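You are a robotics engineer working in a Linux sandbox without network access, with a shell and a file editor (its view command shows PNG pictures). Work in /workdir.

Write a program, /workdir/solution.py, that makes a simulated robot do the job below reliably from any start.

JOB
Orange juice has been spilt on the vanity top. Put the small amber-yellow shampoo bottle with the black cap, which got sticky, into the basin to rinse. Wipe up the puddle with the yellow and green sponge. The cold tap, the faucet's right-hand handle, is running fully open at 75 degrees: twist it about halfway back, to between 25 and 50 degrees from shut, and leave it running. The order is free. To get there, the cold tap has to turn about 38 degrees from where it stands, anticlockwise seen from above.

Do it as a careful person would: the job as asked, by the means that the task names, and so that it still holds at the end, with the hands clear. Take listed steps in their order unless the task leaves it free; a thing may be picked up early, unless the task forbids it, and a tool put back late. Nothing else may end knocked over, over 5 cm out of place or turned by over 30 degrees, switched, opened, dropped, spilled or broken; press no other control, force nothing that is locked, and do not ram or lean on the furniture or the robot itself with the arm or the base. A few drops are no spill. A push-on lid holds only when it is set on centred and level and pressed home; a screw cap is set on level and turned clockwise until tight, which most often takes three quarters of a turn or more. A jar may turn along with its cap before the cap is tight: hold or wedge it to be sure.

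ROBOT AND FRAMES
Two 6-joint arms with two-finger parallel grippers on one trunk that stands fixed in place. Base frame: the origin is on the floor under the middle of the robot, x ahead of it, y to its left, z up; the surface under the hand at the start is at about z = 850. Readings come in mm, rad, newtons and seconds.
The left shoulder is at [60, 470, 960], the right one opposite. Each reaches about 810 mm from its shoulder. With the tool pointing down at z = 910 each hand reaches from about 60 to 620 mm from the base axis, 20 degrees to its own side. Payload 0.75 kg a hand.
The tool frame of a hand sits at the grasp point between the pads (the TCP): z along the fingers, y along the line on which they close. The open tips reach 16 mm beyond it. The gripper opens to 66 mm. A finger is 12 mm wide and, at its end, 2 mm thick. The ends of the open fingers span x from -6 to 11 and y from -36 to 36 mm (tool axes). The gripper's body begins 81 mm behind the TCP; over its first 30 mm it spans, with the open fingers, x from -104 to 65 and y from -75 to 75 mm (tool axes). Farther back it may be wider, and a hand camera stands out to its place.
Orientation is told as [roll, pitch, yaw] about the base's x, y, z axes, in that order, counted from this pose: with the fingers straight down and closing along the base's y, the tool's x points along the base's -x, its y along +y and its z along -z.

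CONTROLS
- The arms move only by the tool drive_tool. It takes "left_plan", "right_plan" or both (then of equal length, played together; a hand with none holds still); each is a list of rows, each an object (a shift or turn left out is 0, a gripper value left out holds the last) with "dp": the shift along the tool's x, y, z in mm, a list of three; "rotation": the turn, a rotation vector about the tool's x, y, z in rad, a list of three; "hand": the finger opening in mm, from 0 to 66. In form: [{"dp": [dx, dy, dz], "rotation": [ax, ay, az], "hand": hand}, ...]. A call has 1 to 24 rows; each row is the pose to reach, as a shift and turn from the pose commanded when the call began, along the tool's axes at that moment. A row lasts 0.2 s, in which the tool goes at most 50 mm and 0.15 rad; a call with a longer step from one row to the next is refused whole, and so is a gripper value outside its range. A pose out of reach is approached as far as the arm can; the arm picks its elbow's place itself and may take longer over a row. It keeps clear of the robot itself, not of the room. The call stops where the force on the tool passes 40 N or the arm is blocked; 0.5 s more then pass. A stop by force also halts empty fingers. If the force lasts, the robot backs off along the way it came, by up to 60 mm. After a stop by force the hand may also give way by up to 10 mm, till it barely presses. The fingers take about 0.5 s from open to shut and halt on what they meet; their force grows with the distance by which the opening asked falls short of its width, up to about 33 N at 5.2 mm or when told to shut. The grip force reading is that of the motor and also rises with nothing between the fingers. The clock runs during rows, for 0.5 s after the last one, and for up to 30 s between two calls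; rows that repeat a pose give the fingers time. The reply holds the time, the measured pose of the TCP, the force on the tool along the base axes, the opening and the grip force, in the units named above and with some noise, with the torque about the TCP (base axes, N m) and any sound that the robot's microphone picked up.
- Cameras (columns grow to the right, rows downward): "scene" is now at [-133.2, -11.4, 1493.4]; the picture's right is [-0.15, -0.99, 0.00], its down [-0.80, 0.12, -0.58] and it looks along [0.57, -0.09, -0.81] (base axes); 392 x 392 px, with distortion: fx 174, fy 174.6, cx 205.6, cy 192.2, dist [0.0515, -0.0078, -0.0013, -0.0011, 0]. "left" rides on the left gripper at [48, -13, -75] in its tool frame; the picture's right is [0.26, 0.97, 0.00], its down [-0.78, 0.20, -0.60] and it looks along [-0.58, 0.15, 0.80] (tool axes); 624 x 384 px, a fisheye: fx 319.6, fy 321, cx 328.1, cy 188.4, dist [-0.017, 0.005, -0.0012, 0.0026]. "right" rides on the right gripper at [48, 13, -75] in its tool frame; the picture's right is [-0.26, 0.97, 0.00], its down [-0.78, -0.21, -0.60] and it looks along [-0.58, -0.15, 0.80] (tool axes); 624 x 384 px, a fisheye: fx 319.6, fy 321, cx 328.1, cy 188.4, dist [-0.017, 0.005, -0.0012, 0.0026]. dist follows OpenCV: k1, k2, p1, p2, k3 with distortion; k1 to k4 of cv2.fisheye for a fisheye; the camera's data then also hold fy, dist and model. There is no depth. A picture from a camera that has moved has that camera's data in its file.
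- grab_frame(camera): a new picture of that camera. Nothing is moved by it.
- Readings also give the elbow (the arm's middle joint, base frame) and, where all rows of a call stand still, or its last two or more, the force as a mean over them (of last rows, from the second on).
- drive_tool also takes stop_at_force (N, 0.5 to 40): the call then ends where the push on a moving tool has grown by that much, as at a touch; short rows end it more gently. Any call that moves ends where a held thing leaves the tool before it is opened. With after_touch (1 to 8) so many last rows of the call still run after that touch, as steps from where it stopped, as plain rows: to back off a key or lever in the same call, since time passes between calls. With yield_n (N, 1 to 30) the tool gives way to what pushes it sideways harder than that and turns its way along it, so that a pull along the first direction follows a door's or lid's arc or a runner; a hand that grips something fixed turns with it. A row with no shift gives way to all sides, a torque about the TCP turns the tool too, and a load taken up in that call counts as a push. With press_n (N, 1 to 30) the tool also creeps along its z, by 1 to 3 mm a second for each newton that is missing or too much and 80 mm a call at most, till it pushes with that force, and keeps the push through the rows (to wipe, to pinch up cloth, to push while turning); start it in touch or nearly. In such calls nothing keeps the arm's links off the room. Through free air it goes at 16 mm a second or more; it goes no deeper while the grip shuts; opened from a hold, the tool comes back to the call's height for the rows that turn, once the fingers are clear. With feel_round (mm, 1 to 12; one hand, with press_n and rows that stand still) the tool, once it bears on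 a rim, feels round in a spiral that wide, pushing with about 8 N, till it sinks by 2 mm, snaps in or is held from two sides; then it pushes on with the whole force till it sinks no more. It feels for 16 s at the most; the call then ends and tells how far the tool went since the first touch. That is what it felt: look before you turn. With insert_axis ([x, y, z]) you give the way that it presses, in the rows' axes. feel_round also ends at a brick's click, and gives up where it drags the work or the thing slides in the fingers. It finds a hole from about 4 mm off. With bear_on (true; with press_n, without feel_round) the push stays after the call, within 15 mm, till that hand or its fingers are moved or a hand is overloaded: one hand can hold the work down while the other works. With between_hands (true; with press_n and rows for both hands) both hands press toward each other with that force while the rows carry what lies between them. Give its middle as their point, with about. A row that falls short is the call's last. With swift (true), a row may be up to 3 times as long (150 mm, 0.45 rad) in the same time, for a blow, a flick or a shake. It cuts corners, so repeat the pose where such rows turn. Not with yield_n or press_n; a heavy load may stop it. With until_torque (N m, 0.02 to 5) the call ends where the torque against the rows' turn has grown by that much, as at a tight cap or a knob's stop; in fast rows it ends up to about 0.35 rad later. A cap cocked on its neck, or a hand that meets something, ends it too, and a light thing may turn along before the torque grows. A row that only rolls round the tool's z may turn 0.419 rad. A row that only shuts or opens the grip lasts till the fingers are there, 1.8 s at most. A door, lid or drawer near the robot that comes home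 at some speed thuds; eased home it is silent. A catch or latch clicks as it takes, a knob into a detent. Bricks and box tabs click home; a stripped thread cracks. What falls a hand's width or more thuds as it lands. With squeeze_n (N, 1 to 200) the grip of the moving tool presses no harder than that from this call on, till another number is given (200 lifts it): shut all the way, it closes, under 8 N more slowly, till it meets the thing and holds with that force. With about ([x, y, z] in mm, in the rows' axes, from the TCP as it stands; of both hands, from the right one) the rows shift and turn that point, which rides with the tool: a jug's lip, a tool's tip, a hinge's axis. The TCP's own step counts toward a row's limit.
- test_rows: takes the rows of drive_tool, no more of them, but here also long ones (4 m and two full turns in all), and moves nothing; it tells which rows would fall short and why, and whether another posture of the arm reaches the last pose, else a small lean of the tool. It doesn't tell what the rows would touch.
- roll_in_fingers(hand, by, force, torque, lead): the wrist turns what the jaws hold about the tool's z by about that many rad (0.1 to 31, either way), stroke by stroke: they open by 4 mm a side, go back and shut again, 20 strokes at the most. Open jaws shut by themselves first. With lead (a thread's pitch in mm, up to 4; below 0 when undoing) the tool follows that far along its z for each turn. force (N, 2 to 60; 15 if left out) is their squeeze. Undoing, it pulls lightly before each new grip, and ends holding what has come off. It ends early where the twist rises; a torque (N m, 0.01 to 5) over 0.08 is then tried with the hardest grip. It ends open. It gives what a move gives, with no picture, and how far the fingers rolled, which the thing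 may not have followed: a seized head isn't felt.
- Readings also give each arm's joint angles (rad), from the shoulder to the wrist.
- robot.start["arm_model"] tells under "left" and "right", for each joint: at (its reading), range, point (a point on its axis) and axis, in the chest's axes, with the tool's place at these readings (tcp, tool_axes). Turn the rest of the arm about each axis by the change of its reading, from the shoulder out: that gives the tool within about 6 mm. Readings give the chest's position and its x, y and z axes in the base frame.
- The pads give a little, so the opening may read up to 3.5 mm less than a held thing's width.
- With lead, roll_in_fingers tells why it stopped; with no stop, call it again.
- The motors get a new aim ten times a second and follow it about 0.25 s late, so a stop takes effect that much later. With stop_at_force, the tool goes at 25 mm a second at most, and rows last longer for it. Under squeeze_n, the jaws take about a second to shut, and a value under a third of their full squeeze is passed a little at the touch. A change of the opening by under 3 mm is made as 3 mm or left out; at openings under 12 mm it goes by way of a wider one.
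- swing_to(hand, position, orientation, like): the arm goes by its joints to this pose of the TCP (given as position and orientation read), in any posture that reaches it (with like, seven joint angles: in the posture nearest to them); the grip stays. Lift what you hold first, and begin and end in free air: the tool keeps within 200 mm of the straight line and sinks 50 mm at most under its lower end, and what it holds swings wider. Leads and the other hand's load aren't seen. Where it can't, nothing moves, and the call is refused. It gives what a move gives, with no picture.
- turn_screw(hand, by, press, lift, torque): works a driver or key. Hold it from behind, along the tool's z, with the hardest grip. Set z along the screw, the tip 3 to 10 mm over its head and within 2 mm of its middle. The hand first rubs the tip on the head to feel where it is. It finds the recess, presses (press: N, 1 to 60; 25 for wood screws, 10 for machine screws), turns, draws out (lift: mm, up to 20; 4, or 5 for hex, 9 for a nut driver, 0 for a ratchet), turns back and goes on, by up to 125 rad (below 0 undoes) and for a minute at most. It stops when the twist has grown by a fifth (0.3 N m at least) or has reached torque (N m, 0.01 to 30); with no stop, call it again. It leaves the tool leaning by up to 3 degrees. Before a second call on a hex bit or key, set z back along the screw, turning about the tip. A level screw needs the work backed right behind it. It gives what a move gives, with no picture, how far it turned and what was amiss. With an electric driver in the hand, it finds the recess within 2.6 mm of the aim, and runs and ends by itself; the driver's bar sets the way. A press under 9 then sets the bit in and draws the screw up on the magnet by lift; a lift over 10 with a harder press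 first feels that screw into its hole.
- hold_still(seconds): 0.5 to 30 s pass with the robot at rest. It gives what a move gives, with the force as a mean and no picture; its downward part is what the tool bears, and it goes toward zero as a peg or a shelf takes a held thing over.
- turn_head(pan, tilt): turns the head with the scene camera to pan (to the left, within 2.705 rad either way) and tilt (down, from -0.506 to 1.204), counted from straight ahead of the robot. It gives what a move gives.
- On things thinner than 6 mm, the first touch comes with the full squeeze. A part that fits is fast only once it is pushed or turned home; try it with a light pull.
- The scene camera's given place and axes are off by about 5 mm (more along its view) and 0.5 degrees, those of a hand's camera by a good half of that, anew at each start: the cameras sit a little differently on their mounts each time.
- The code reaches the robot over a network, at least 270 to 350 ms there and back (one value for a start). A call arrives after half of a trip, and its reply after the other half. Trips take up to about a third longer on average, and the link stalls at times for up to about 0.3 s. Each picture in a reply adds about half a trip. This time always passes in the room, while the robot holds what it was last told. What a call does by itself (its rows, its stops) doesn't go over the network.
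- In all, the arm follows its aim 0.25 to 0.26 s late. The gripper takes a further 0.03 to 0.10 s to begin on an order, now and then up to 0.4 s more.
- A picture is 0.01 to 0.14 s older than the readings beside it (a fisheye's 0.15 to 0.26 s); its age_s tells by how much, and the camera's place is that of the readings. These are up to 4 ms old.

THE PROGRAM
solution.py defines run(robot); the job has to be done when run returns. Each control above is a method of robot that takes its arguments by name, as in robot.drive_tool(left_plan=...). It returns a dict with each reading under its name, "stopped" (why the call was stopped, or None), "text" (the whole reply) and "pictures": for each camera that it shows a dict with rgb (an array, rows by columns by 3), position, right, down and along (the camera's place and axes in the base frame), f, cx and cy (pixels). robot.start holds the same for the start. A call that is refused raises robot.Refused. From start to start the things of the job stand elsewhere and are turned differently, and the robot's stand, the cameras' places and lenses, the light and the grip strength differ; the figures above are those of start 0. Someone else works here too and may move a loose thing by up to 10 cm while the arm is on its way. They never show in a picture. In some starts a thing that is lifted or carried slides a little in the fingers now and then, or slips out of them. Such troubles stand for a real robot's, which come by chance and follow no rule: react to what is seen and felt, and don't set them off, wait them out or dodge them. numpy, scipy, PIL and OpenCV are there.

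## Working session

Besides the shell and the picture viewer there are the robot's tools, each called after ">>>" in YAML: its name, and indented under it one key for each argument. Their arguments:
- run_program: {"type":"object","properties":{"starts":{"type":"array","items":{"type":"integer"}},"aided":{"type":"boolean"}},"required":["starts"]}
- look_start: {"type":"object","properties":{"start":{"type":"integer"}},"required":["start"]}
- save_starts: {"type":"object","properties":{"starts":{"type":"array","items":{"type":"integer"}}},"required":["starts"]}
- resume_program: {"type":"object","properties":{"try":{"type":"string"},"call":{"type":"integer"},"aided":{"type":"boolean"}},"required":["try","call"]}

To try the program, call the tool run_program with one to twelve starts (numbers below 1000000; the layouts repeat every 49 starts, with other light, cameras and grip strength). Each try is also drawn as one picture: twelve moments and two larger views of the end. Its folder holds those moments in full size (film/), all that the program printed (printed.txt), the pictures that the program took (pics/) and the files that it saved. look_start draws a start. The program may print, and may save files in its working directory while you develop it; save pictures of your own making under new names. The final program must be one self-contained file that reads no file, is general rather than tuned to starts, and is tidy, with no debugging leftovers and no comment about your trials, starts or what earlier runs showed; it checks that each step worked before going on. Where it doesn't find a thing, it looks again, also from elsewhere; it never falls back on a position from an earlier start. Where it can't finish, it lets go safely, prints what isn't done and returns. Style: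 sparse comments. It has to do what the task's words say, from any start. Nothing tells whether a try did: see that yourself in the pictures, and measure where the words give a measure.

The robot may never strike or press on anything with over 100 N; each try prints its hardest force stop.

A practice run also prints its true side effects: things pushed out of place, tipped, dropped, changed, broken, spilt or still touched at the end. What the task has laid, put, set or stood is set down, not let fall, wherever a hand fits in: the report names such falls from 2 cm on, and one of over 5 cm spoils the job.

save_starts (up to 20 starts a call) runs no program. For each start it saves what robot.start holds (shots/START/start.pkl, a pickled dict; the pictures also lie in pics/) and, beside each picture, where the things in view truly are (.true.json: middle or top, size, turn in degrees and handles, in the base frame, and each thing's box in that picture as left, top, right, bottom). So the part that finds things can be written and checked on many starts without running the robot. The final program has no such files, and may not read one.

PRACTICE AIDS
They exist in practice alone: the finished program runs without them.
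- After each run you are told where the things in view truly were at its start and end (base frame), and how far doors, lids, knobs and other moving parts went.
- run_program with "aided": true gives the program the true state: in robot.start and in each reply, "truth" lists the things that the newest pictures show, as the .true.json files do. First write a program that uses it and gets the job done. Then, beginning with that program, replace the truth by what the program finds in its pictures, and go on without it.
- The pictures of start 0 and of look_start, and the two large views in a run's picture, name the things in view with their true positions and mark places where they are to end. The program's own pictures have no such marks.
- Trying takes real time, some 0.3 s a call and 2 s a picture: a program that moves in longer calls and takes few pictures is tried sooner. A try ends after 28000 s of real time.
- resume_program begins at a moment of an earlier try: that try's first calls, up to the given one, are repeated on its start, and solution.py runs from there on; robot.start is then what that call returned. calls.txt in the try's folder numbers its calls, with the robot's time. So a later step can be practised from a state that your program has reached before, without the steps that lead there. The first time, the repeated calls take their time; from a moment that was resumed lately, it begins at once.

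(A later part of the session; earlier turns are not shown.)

View /tmp/m.png

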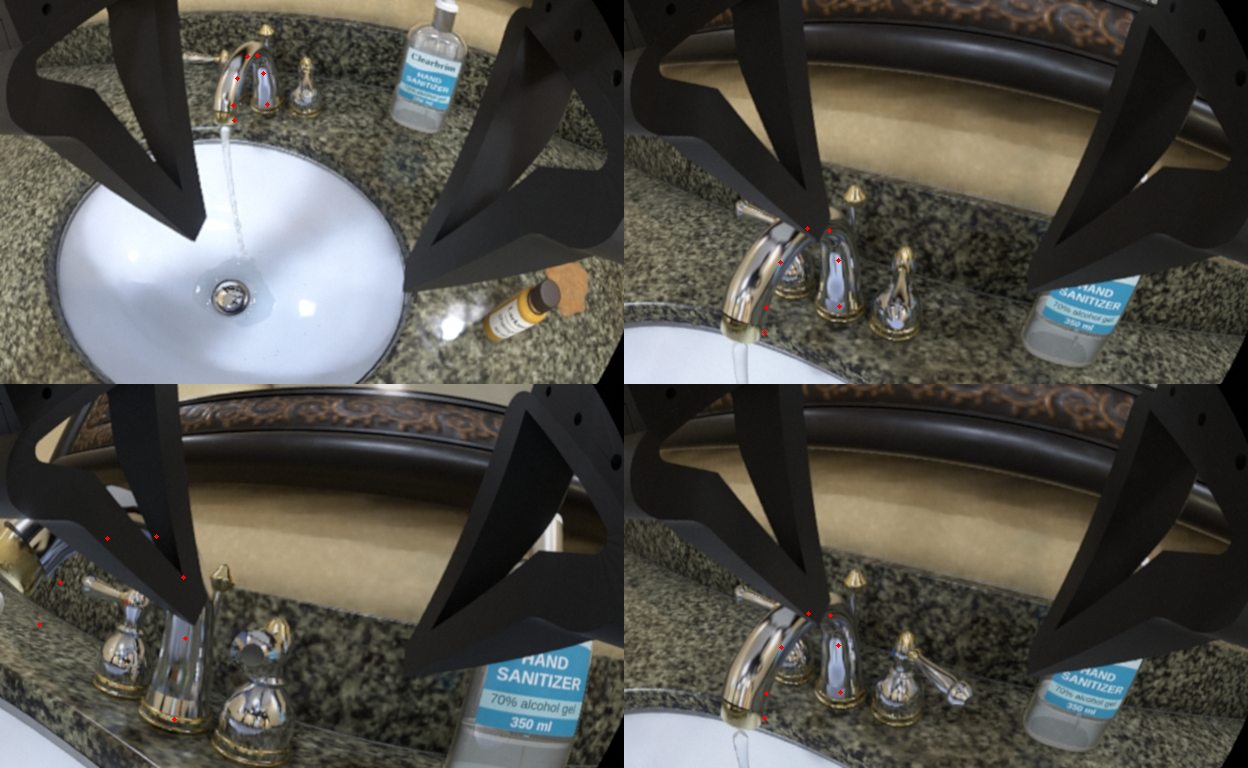

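```bash
cd /workdir; ls; ls dev; cat dev/core.py
```

```text
dev
pics
runs
shots
solution.py
start0
tab.py
base.py
cam.py
core.py
find.py
go.sh
kin.py
lib.py
mont.py
proxy.py
t1.py
t2.py
t3.py
t4.py
t5.py
t6.py
t7.py
t8.py
t9.py
u1.py
u10.py
u11.py
u12.py
u13.py
u14.py
u15.py
u16.py
u17.py
u2.py
u3.py
u4.py
u5.py
u6.py
u7.py
u8.py
u9.py
vision.py
x1.py
x10.py
x2.py
x3.py
x4.py
x5.py
x6.py
x7.py
x8.py
x9.py
xc.py
from collections import namedtuple

import cv2
import numpy as np
from scipy.optimize import least_squares
from scipy.spatial.transform import Rotation

rad, deg = np.radians, np.degrees
norm = np.linalg.norm
UP = np.array([0.0, 0.0, 1.0])
TOOL_DOWN = np.diag([-1.0, 1.0, -1.0])
LEVER = np.array([1, 1, 1, 200, 200, 200.0])
TOP = 850.0
SPONGE = np.array([96.0, 66.0])

Thing = namedtuple("Thing", "middle axis fit")


def turn(vector):
    return cv2.Rodrigues(np.asarray(vector, float))[0]


def turn_of(matrix):
    return Rotation.from_matrix(matrix).as_rotvec()


def heading(angle):
    return np.array([np.cos(angle), np.sin(angle), 0.0])


def attitude(yaw, lean=0.0, roll=0.0):
    """Tool axes: fingers down, leaning toward yaw about their closing line, rolled sideways."""
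    return turn(UP * yaw) @ turn([roll, 0, 0]) @ turn([0, -lean, 0]) @ TOOL_DOWN


class Arm:
    """Kinematics and friction-compensated motion of one arm. Poses are true ones, as far as calibrated."""

    JOINTS = [0, 1, 3, 4, 5, 6]
    STICTION = np.array([4.0, 15.0, 6.0, 3.0, 4.0, 4.0]) * 1e-3
    DROOP = np.array([0.0, -0.012, 0.0, 0.0, 0.0, 0.0])

    def __init__(self, robot, side):
        self.robot, self.side = robot, side
        model = robot.start["arm_model"][side]
        chest = np.array(robot.start["chest position"], float)
        self.zero, self.limits, axes, points = (
            np.array(model[key], float)[self.JOINTS] for key in ("at", "range", "axis", "point"))
        self.axes = axes / norm(axes, axis=1, keepdims=True)
        self.points = points + chest
        self.tcp = np.array(model["tcp"]) + chest
        self.tool_axes = Rotation.from_matrix(np.array(model["tool_axes"]).T).as_matrix()
        self.shoulder = self.points[1]
        self.slack, self.offset = np.zeros(6), np.zeros(6)
        self.shift, self.twist = np.zeros(3), np.eye(3)
        self.read(robot.start)

    def read(self, reply):
        self.reply, self.width = reply, reply[self.side + "_gripper_width"]
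        euler = Rotation.from_euler("xyz", reply[self.side + "_orientation"])
        self.read_p, self.read_R = np.array(reply[self.side + "_position"], float), euler.as_matrix() @ TOOL_DOWN
        q = np.array(reply[self.side + "_joint angles"])[self.JOINTS]
        self.joints = q + self.step_to(self.read_p, self.read_R, q, 60)[0]

    def forward(self, q):
        R, t, axes, points = np.eye(3), np.zeros(3), [], []
        for axis, point, angle in zip(self.axes, self.points, q - self.zero):
            axes.append(R @ axis)
            points.append(R @ point + t)
            step = turn(axis * angle)
            R, t = R @ step, t + R @ (point - step @ point)
        p, axes = R @ self.tcp + t, np.array(axes)
        return p, R @ self.tool_axes, np.vstack([np.cross(axes, p - np.array(points)).T, axes.T])

    def step_to(self, p, R, q, damping):
        at, axes, J = self.forward(q)
        error, J = LEVER * np.r_[p - at, turn_of(R @ axes.T)], LEVER[:, None] * J
        return np.linalg.solve(J.T @ J + damping ** 2 * np.eye(6), J.T @ error), norm(error)

    def inverse(self, p, R, q):
        p, R, q = p - self.shift, self.twist.T @ R, q + self.offset
        for _ in range(40):
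            step, error = self.step_to(p, R, q, 2)
            if error < 0.02:
                break
            q = q + step * min(1.0, 0.3 / np.abs(step).max())
            q[2] = max(q[2], 0.25)
        return q - self.offset

    def pose(self):
        p, R, _ = self.forward(self.joints + self.offset)
        return p + self.shift, self.twist @ R

    def spare(self, p, R):
        """How much farther the wrist could reach at this pose."""
        return 597 - norm(p - 200 * R[:, 2] - self.shoulder)

    def drive(self, aims, **options):
        """Pass through joint aims; each joint's command leads by its stiction in the way that it moves."""
        q, slack = self.joints, self.slack
        start = q
        command = first = q + self.STICTION * slack
        p0, R0, _ = self.forward(command + self.DROOP)
        rows = []
        for aim in aims:
            slack = np.clip(slack + (aim - q) / (0.15 * self.STICTION + 0.001), -1, 1)
            q, command = aim, aim + self.STICTION * slack
            p1, R1, _ = self.forward(command + self.DROOP)
            rows.append({"dp": (R0.T @ (p1 - p0)).tolist(), "rotation": turn_of(R0.T @ R1).tolist()})
        self.read(self.robot.drive_tool(**{self.side + "_plan": rows}, **options))
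        moved = self.joints - start
        left = np.clip(self.slack + (command - first - moved) / self.STICTION, -1, 1)
        self.slack = np.where((np.abs(moved) > 0.004) & (moved * slack > 0) & (np.abs(slack) > 0.9), slack, left)
        return self.reply["stopped"]

    def follow(self, poses, step=21.0, **options):
        """Go through poses in straight lines; tells why it was stopped, if it was."""
        aims, q, (p0, R0) = [], self.joints, self.pose()
        for p, R in poses:
            twist = turn_of(R0.T @ R)
            n = int(max(1, np.ceil(norm(p - p0) / step), np.ceil(norm(twist) / 0.08)))
            for k in range(1, n + 1):
                aim = self.inverse(p0 + (p - p0) * k / n, R0 @ turn(twist * k / n), q)
                (pa, Ra, _), (pb, Rb, _) = self.forward(q), self.forward(aim)
                parts = 1 + int(max(norm(pb - pa) / 22, norm(turn_of(Ra.T @ Rb)) / 0.085))
                aims += list(np.linspace(q, aim, parts + 1)[1:])
                q = aim
            p0, R0 = p, R
        for part in np.array_split(aims, -(-len(aims) // 24)):
            stopped = self.drive(part, **options)
            if stopped:
                return stopped
        return None

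    def go(self, p, R, step=21.0, within=None, **options):
        stopped = self.follow([(p, R)], step, **options)
        for _ in range(4 if within else 0):
            if stopped or norm(self.pose()[0] - p) < within:
                break
            stopped = self.follow([(p, R)])
        return stopped

    def grip(self, width, **options):
        self.read(self.robot.drive_tool(**{self.side + "_plan": [{"hand": float(width)}] * 2}, **options))
```

```bash
cd /workdir; cat dev/vision.py; cat dev/find.py
```

```text
class View:
    """A picture with its lens and its camera's pose."""

    def __init__(self, picture):
        self.rgb = np.ascontiguousarray(picture["rgb"])
        self.gray = cv2.cvtColor(self.rgb, cv2.COLOR_RGB2GRAY)
        self.p = np.array(picture["position"], float)
        self.R = Rotation.from_matrix(np.array([picture[k] for k in ("right", "down", "along")]).T).as_matrix()
        self.K = np.array([[picture["f"], 0, picture["cx"]], [0, picture["fy"], picture["cy"]], [0, 0, 1.0]])
        self.dist = np.array(picture["dist"], float)
        self.fisheye = picture["model"] == "fisheye"

    def pixels(self, points):
        return self.lens((np.asarray(points, float) - self.p) @ self.R)

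    def lens(self, local):
        x, y, z = np.moveaxis(local, -1, 0)
        k = self.dist
        if self.fisheye:
            r = np.hypot(x, y) + 1e-9
            t = np.arctan2(r, z)
            gain = t * np.polyval([k[3], k[2], k[1], k[0], 1], t * t) / r
            a, b = x * gain, y * gain
        else:
            x, y = x / np.maximum(z, 1e-3), y / np.maximum(z, 1e-3)
            r2 = np.minimum(x * x + y * y, 4)
            gain = np.polyval([k[4], k[1], k[0], 1], r2)
            a = x * gain + 2 * k[2] * x * y + k[3] * (r2 + 2 * x * x)
            b = y * gain + 2 * k[3] * x * y + k[2] * (r2 + 2 * y * y)
        return np.stack([a * self.K[0, 0] + self.K[0, 2], b * self.K[1, 1] + self.K[1, 2]], -1)

    def rays(self, pixels):
        undistort = cv2.fisheye.undistortPoints if self.fisheye else cv2.undistortPoints
        flat = undistort(np.asarray(pixels, float).reshape(-1, 1, 2), self.K, self.dist).reshape(-1, 2)
        rays = np.c_[flat, np.ones(len(flat))] @ self.R.T
        return rays / norm(rays, axis=1, keepdims=True)

    def on_level(self, pixels, z):
        rays = self.rays(pixels)
        return self.p + rays * ((z - self.p[2]) / np.minimum(rays[:, 2:], -1e-3))

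    def sample(self, image, points):
        return lookup(image, self.pixels(points))

    def classify(self, stone):
        """Masks of the colours that matter, judged against the stone's own colour."""
        self.red, self.warm, self.light = np.moveaxis(tint(cv2.GaussianBlur(self.rgb, (0, 0), 1)) - stone, -1, 0)
        red, warm, light = self.red, self.warm, self.light
        self.green = mask((red < -0.2) & (warm > -0.16))
        self.amber = mask((warm > 0.42) & (red > 0.07 + 0.16 * warm) & (red < 0.15 + 0.35 * warm))
        self.yellow = mask((warm > 0.28) & (red > -0.08) & (red <= 0.07 + 0.16 * warm) & (light > -0.5))
        self.juice = mask((red > 0.16) & (warm > 0) & (warm < 0.45) & (light > -0.15))
        self.white = mask((warm < -0.04) & (red > -0.2) & (light > 0.2), 5)
        self.body = np.maximum(self.amber, mask((light > -0.1) & (warm < 0.42), 3) * 0.8)
        self.cap = mask((light < 0.15) & (red > 0.04 + 0.3 * warm) & (warm < 0.3), 3)
        shade = mask((cv2.GaussianBlur(light, (0, 0), 1.5) < -0.6) & (self.green + self.amber == 0), 13)
        self.clear = cv2.erode(1 - shade, np.ones((9, 9)), borderValue=0)


def tint(rgb):
    red, green, blue = np.moveaxis(np.log(rgb.astype(np.float32) + 6), -1, 0)
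    return np.stack([red - green, green - blue, green], -1)


def mask(condition, size=3):
    return cv2.morphologyEx(condition.astype(np.float32), cv2.MORPH_OPEN, np.ones((size, size)))


def blobs(image, least):
    """Index arrays (row, column) of an image's connected patches, largest first."""
    _, labels, stats, _ = cv2.connectedComponentsWithStats((image > 0.5).astype(np.uint8))
    order = 1 + np.argsort(-stats[1:, cv2.CC_STAT_AREA])
    return [np.argwhere(labels == i) for i in order[:12] if stats[i, cv2.CC_STAT_AREA] >= least]


def lookup(image, pixels, mode=cv2.INTER_LINEAR):
    """Values of an image at an array of pixels; zero outside it."""
    flat = np.clip(pixels, -9, 9999).astype(np.float32).reshape(-1, 2)
    padded = np.resize(flat, (-(-len(flat) // 512), 512, 2))
    values = cv2.remap(image, padded, None, mode).reshape((-1,) + image.shape[2:])
    return values[:len(flat)].reshape(pixels.shape[:-1] + image.shape[2:])


def level_grid(low, high, step, z=TOP):
    x, y = np.meshgrid(np.arange(low[0], high[0], step), np.arange(low[1], high[1], step), indexing="ij")
    return np.stack([x, y, np.full(x.shape, z)], -1)


def mount_offset(views, offset, axes):
    """Where a hand camera sits in its tool frame, from the outline of the open fingertips."""
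    shade = np.mean([np.log(view.gray.astype(np.float32) + 20) for view in views], 0)
    edges = [((-11, 35.5, -9), (-2.1, 33.1, 16)), ((-2.1, 33.1, 16), (7.5, 33.1, 16)), ((7.5, 35.4, 16), (13, 45.1, -9))]
    points, normals = [], []
    for side in (-1, 1):
        inside = views[0].lens((np.array([0, 36 * side, 0]) - offset) @ axes)
        for a, b in edges:
            edge = np.linspace(a, b, 20)[2:-2] * [1, side, 1]
            pixels = views[0].lens((edge - offset) @ axes)
            normal = (pixels[-1] - pixels[0])[::-1] * [1, -1]
            normal *= np.sign(normal @ (pixels.mean(0) - inside)) / norm(normal)
            points.append(edge)
            normals.append(np.tile(normal, (len(edge), 1)))
    points, normals = np.vstack(points), np.vstack(normals)
    for step, count, blur in ((1.5, 6, 3.0), (0.5, 4, 1.5), (0.2, 3, 1.0)):
        tries = offset + step * (np.indices((2 * count + 1,) * 3).reshape(3, -1).T - count)
        pixels = views[0].lens((points - tries[:, None]) @ axes)
        soft = cv2.GaussianBlur(shade, (0, 0), blur)
        contrast = lookup(soft, pixels + normals * blur) - lookup(soft, pixels - normals * blur)
        offset = tries[np.argmax(contrast.mean(1))]
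    return offset


OFFSET_SPREAD = rad([2, 1, 1, 4, 1.5, 1.5])
PLAY = np.array([1.2, 1.2, 1.2, 0.004, 0.004, 0.004])


class Survey:
    """Finds the true pose of each hand picture, and the arms' joint offsets, by matching the grain of the stone."""

    def __init__(self, robot, arms):
        self.robot, self.arms = robot, arms
        self.views, self.links = [], []
        self.sift = cv2.SIFT_create(2000, contrastThreshold=0.025)
        for arm in arms:
            view = View(robot.start["pictures"][arm.side])
            arm.lens_axes = arm.read_R.T @ view.R
            arm.lens_given = arm.lens_place = arm.read_R.T @ (view.p - arm.read_p)
            arm.stone = np.array([0.02, 0.2, 4.6], np.float32)
        for arm in arms:
            self.add(arm, robot.start["pictures"][arm.side])

    def look(self, arm):
        return self.add(arm, self.robot.grab_frame(camera=arm.side)["pictures"][arm.side])

    def add(self, arm, picture):
        view = View(picture)
        view.arm, view.width, view.joints = arm, arm.width, arm.joints
        self.place(view, *arm.pose())
        self.describe(view)
        others = sorted((v for v in self.views if v.matched or not self.links),
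                        key=lambda v: norm(v.p - view.p) + 250 * norm(v.R[:, 2] - view.R[:, 2]))
        links = [link for link in (self.match(view, other) for other in others[:5]) if link]
        self.views.append(view)
        self.links += links
        view.matched = bool(links)
        for link in links:
            link[1].matched = True
        if links:
            self.adjust(*((self.views, self.links) if len(self.views) < 8 else ([view], links)))
            spots = view.lens(np.vstack([link[2] for link in links]))
            arm.stone = np.median(tint(lookup(cv2.blur(view.rgb, (7, 7)), spots)), 0)
        view.classify(arm.stone)
        return view

    @staticmethod
    def place(view, p, R):
        view.tool_p, view.tool_R = p, R
        view.p, view.R = p + R @ view.arm.lens_place, R @ view.arm.lens_axes

    def describe(self, view):
        height = max(view.p[2] - TOP, 40)
        step, span = max(0.7, height / 250), min(520, 2 * height + 110)
        low = np.maximum(view.p[:2] - span, [150, -900])
        grid = level_grid(low, np.maximum(np.minimum(view.p[:2] + span, [765, 900]), low + 50), step)
        pixels = view.pixels(grid)
        inside = cv2.erode(lookup(np.ones_like(view.gray), pixels), np.ones((9, 9)))
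        keys, view.marks = self.sift.detectAndCompute(lookup(view.gray, pixels, cv2.INTER_CUBIC), inside)
        spots = low + step * np.array([key.pt[::-1] for key in keys]).reshape(-1, 2)
        local = (np.c_[spots, np.full(len(spots), TOP)] - view.p) @ view.R
        view.mark_rays = local / norm(local, axis=1, keepdims=True)

    @staticmethod
    def hits(view, local):
        """Points of the top along rays, their slopes by the view's shift and twist, and their scatter."""
        rays = local @ view.R.T
        rays[:, 2] = np.minimum(rays[:, 2], -0.02)
        length = (TOP - view.p[2]) / rays[:, 2]
        points = view.p + rays * length[:, None]
        slide = np.concatenate([np.tile(np.eye(2), (len(rays), 1, 1)), -(rays[:, :2] / rays[:, 2:])[..., None]], 2)
        swing = np.cross((points - view.tool_p)[:, None], slide)
        return points[:, :2], np.concatenate([slide, swing], 2), np.abs(length) / np.sqrt(-rays[:, 2]) / 450

    def match(self, a, b):
        if min(len(a.mark_rays), len(b.mark_rays)) < 30:
            return None
        pairs = np.array([(m.queryIdx, m.trainIdx) for m, second in cv2.BFMatcher().knnMatch(a.marks, b.marks, k=2)
                          if m.distance < 0.85 * second.distance], int).reshape(-1, 2)
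        rays_a, rays_b = a.mark_rays[pairs[:, 0]], b.mark_rays[pairs[:, 1]]
        at_a, at_b = self.hits(a, rays_a)[0], self.hits(b, rays_b)[0]
        near = np.flatnonzero(norm(at_a - at_b, axis=1) < 110)
        if len(near) < 25:
            return None
        _, fits = cv2.findHomography(at_a[near], at_b[near], cv2.USAC_MAGSAC, 2.5)
        good = near[fits.ravel() > 0] if fits is not None else []
        if len(good) < 25:
            return None
        return a, b, rays_a[good], rays_b[good]

    @staticmethod
    def misfit(view):
        p, R, J = view.arm.forward(view.joints + view.arm.offset)
        return np.r_[view.tool_p - p, turn_of(view.tool_R @ R.T)], J

    def adjust(self, views, links):
        slot = {id(part): np.arange(6 * i, 6 * i + 6) for i, part in enumerate(views + self.arms)}
        for spread in (20, 8, 3, 1.5, 1, 1):
            H, g = np.zeros((6 * len(slot),) * 2), np.zeros(6 * len(slot))

            def weigh(parts, J, error):
                J = J[:, np.repeat([id(part) in slot for part in parts], 6)]
                at = np.concatenate([slot[id(part)] for part in parts if id(part) in slot])
                H[np.ix_(at, at)] += J.T @ J
                g[at] += J.T @ error

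            for arm in self.arms:
                weigh([arm], np.diag(1 / OFFSET_SPREAD), arm.offset / OFFSET_SPREAD)
            for view in self.views:
                if view.matched or id(view) in slot:
                    error, J = self.misfit(view)
                    weigh([view, view.arm], np.c_[np.eye(6), -J] / PLAY[:, None], error / PLAY)
            for a, b, rays_a, rays_b in links:
                some = slice(None, None, max(1, len(rays_a) // 120))
                (at_a, Ja, sa), (at_b, Jb, sb) = self.hits(a, rays_a[some]), self.hits(b, rays_b[some])
                scatter = np.hypot(sa, sb)[:, None]
                error = (at_a - at_b) / scatter
                J = np.concatenate([Ja, -Jb], 2) / scatter[..., None]
                J[:, :, [2, 8]] -= error[..., None] / (a.p[2] + b.p[2] - 2 * TOP)
                weight = 0.5 / np.sqrt(1 + (error ** 2).sum(1, keepdims=True) / spread ** 2)
                weigh([a, b], (J * weight[..., None]).reshape(-1, 12), (error * weight).ravel())
            steps = -np.linalg.solve(H, g)
            for view in views:
                step = steps[slot[id(view)]]
                self.place(view, view.tool_p + step[:3], turn(step[3:]) @ view.tool_R)
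            for arm in self.arms:
                arm.offset = arm.offset + steps[slot[id(arm)]]
        for view in views:
            error = self.misfit(view)[0]
            view.arm.shift, view.arm.twist = error[:3], turn(error[3:])

    def calibrate(self):
        for arm in self.arms:
            views = [view for view in self.views if view.arm is arm and view.width > 64]
            arm.lens_place = mount_offset(views, arm.lens_given, arm.lens_axes)
        for view in self.views:
            self.place(view, view.tool_p, view.tool_R)
        self.adjust(self.views, self.links)


def find_sponge(view):
    """Middle (on the top) and heading of the sponge lying green side up, and the share of it that is seen."""
    best = None
    for blob in blobs(view.green, 150)[:3]:
        middle = view.on_level(blob.mean(0)[::-1], TOP + 29)[0]
        if norm(middle - view.p) > 600:
            continue
        grid = level_grid(middle - 100, middle + 100, 2, TOP + 29)
        green = view.sample(view.green, grid)
        evidence = green - view.sample(view.clear * (1 - view.green), grid)
        offsets = level_grid([-60, -60], [61, 61], 2, 0)
        for angle in rad(np.arange(-90, 90, 5)):
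            shape = (sponge_outline(offsets, angle) < 0).astype(np.float32)
            scores = cv2.filter2D(evidence, -1, shape / shape.sum(), borderType=cv2.BORDER_CONSTANT)
            at = np.unravel_index(np.argmax(scores), scores.shape)
            if scores[at] > max(0.4, 0.85 * green.sum() / shape.sum(), best[0] if best else 0):
                best = scores[at], grid[at], angle
    if not best:
        return None
    seen, middle, angle = best
    edge = np.argwhere((view.green > cv2.erode(view.green, np.ones((3, 3)))) & (view.clear > 0))[:, ::-1]
    levels = np.array([view.on_level(edge, TOP + height) for height in (26, 31)])
    levels = levels[:, np.abs(sponge_outline(levels[0] - middle, angle)) < 10]

    def misfit(x):
        gaps = sponge_outline(levels - middle - [x[0], x[1], 0], angle + x[2] / 50).min(0)
        return np.r_[gaps - x[3], 0.2 * x[:3], 3 * x[3]]

    x = least_squares(misfit, np.zeros(4), loss="cauchy").x
    return Thing(np.r_[middle[:2] + x[:2], TOP], heading(angle + x[2] / 50), seen)


def sponge_outline(offsets, angle):
    sides = np.abs(offsets @ np.array([heading(angle), heading(angle + np.pi / 2)]).T) - SPONGE / 2 + 7
    return norm(np.maximum(sides, 0), axis=-1) + np.minimum(sides.max(-1), 0) - 7


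def bottle_scores(view, middles, axes):
    """How well the picture fits bottles with these middles and axes; 1 is a perfect fit."""
    middles, axes = np.broadcast_arrays(middles, axes)
    side = np.cross(axes, middles - view.p)
    side /= norm(side, axis=1, keepdims=True)
    frames = np.stack([axes, side, np.cross(axes, side)], 1)

    def band(heights, radius, angles, image):
        h, a = (part.ravel() for part in np.meshgrid(heights, rad(angles)))
        points = np.c_[h - 44, radius * np.sin(a), radius * np.cos(a)]
        return view.sample(image, middles[:, None] + points @ frames).mean(1)

    front, back = np.arange(-80, 81, 20), np.arange(100, 261, 20)
    amber = (band([3, 8], 15, front, view.amber) + 2 * band([61, 64, 67], 14.5, front, view.amber)) / 3
    body = band(np.arange(14, 58, 7), 15, front, view.body)
    cap = (band([77, 81, 85], 11, front, view.cap) + band([88], 10, back, view.cap)) / 2
    around = band(np.arange(2, 68, 6), 18, [-90, 90], view.amber) + band([-2], 16, front, view.amber) / 2
    stray = band([76, 80, 84], 11.5, front, view.amber) + band([89], 14, back, view.cap) / 2
    return 0.5 * amber + 0.25 * body + 0.25 * cap - 0.4 * around - 0.25 * stray


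def fit_bottle(view, middle, axis, shifts, turns):
    """Climb to the best fit, moving the bottle only along the given shifts and about the given turns."""
    steps = np.indices((3,) * (len(shifts) + len(turns))).reshape(len(shifts) + len(turns), -1).T - 1.0
    for size in (4, 4, 4, 2, 2, 2, 1, 1, 0.5):
        middles = middle + size * steps[:, :len(shifts)] @ shifts
        axes = axis + size / 40 * np.cross(steps[:, len(shifts):] @ turns, axis)
        axes /= norm(axes, axis=1, keepdims=True)
        scores = bottle_scores(view, middles, axes)
        best = np.argmax(scores - 1e-4 * np.abs(steps).sum(1))
        middle, axis = middles[best], axes[best]
    return Thing(middle, axis, scores[best])


def find_bottle(view, floor=TOP):
    """The bottle standing or lying on a level floor."""
    found, level = [], np.eye(3)[:2]
    patches = blobs(view.amber, 25)[:4]
    spots = np.vstack([patch[np.linspace(0, len(patch) - 1, 9).astype(int), ::-1] for patch in patches] or [[0, 0]])
    around = level_grid([-12, -12], [13, 13], 6, 0).reshape(-1, 3)
    standing = np.vstack([view.on_level(spots, floor + height) for height in (5, 35, 62)])
    standing[:, 2] = floor + 44
    middles = (standing[:, None] + around).reshape(-1, 3)
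    found.append(fit_bottle(view, middles[np.argmax(bottle_scores(view, middles, UP))], UP, level, np.zeros((0, 3))))
    axes = np.array([heading(a) for a in rad(np.arange(0, 360, 15))])
    middles = (view.on_level(spots, floor + 16)[:, None, None] + np.array([-20, 0, 20, 38])[:, None, None] * axes)
    middles, axes = (part.reshape(-1, 3) for part in np.broadcast_arrays(middles, axes))
    best = np.argmax(bottle_scores(view, middles, axes))
    found.append(fit_bottle(view, middles[best], axes[best], level, UP[None]))
    best = max(found, key=lambda thing: thing.fit)
    return best if best.fit > 0.5 and norm(best.middle - view.p) < 600 else None
```

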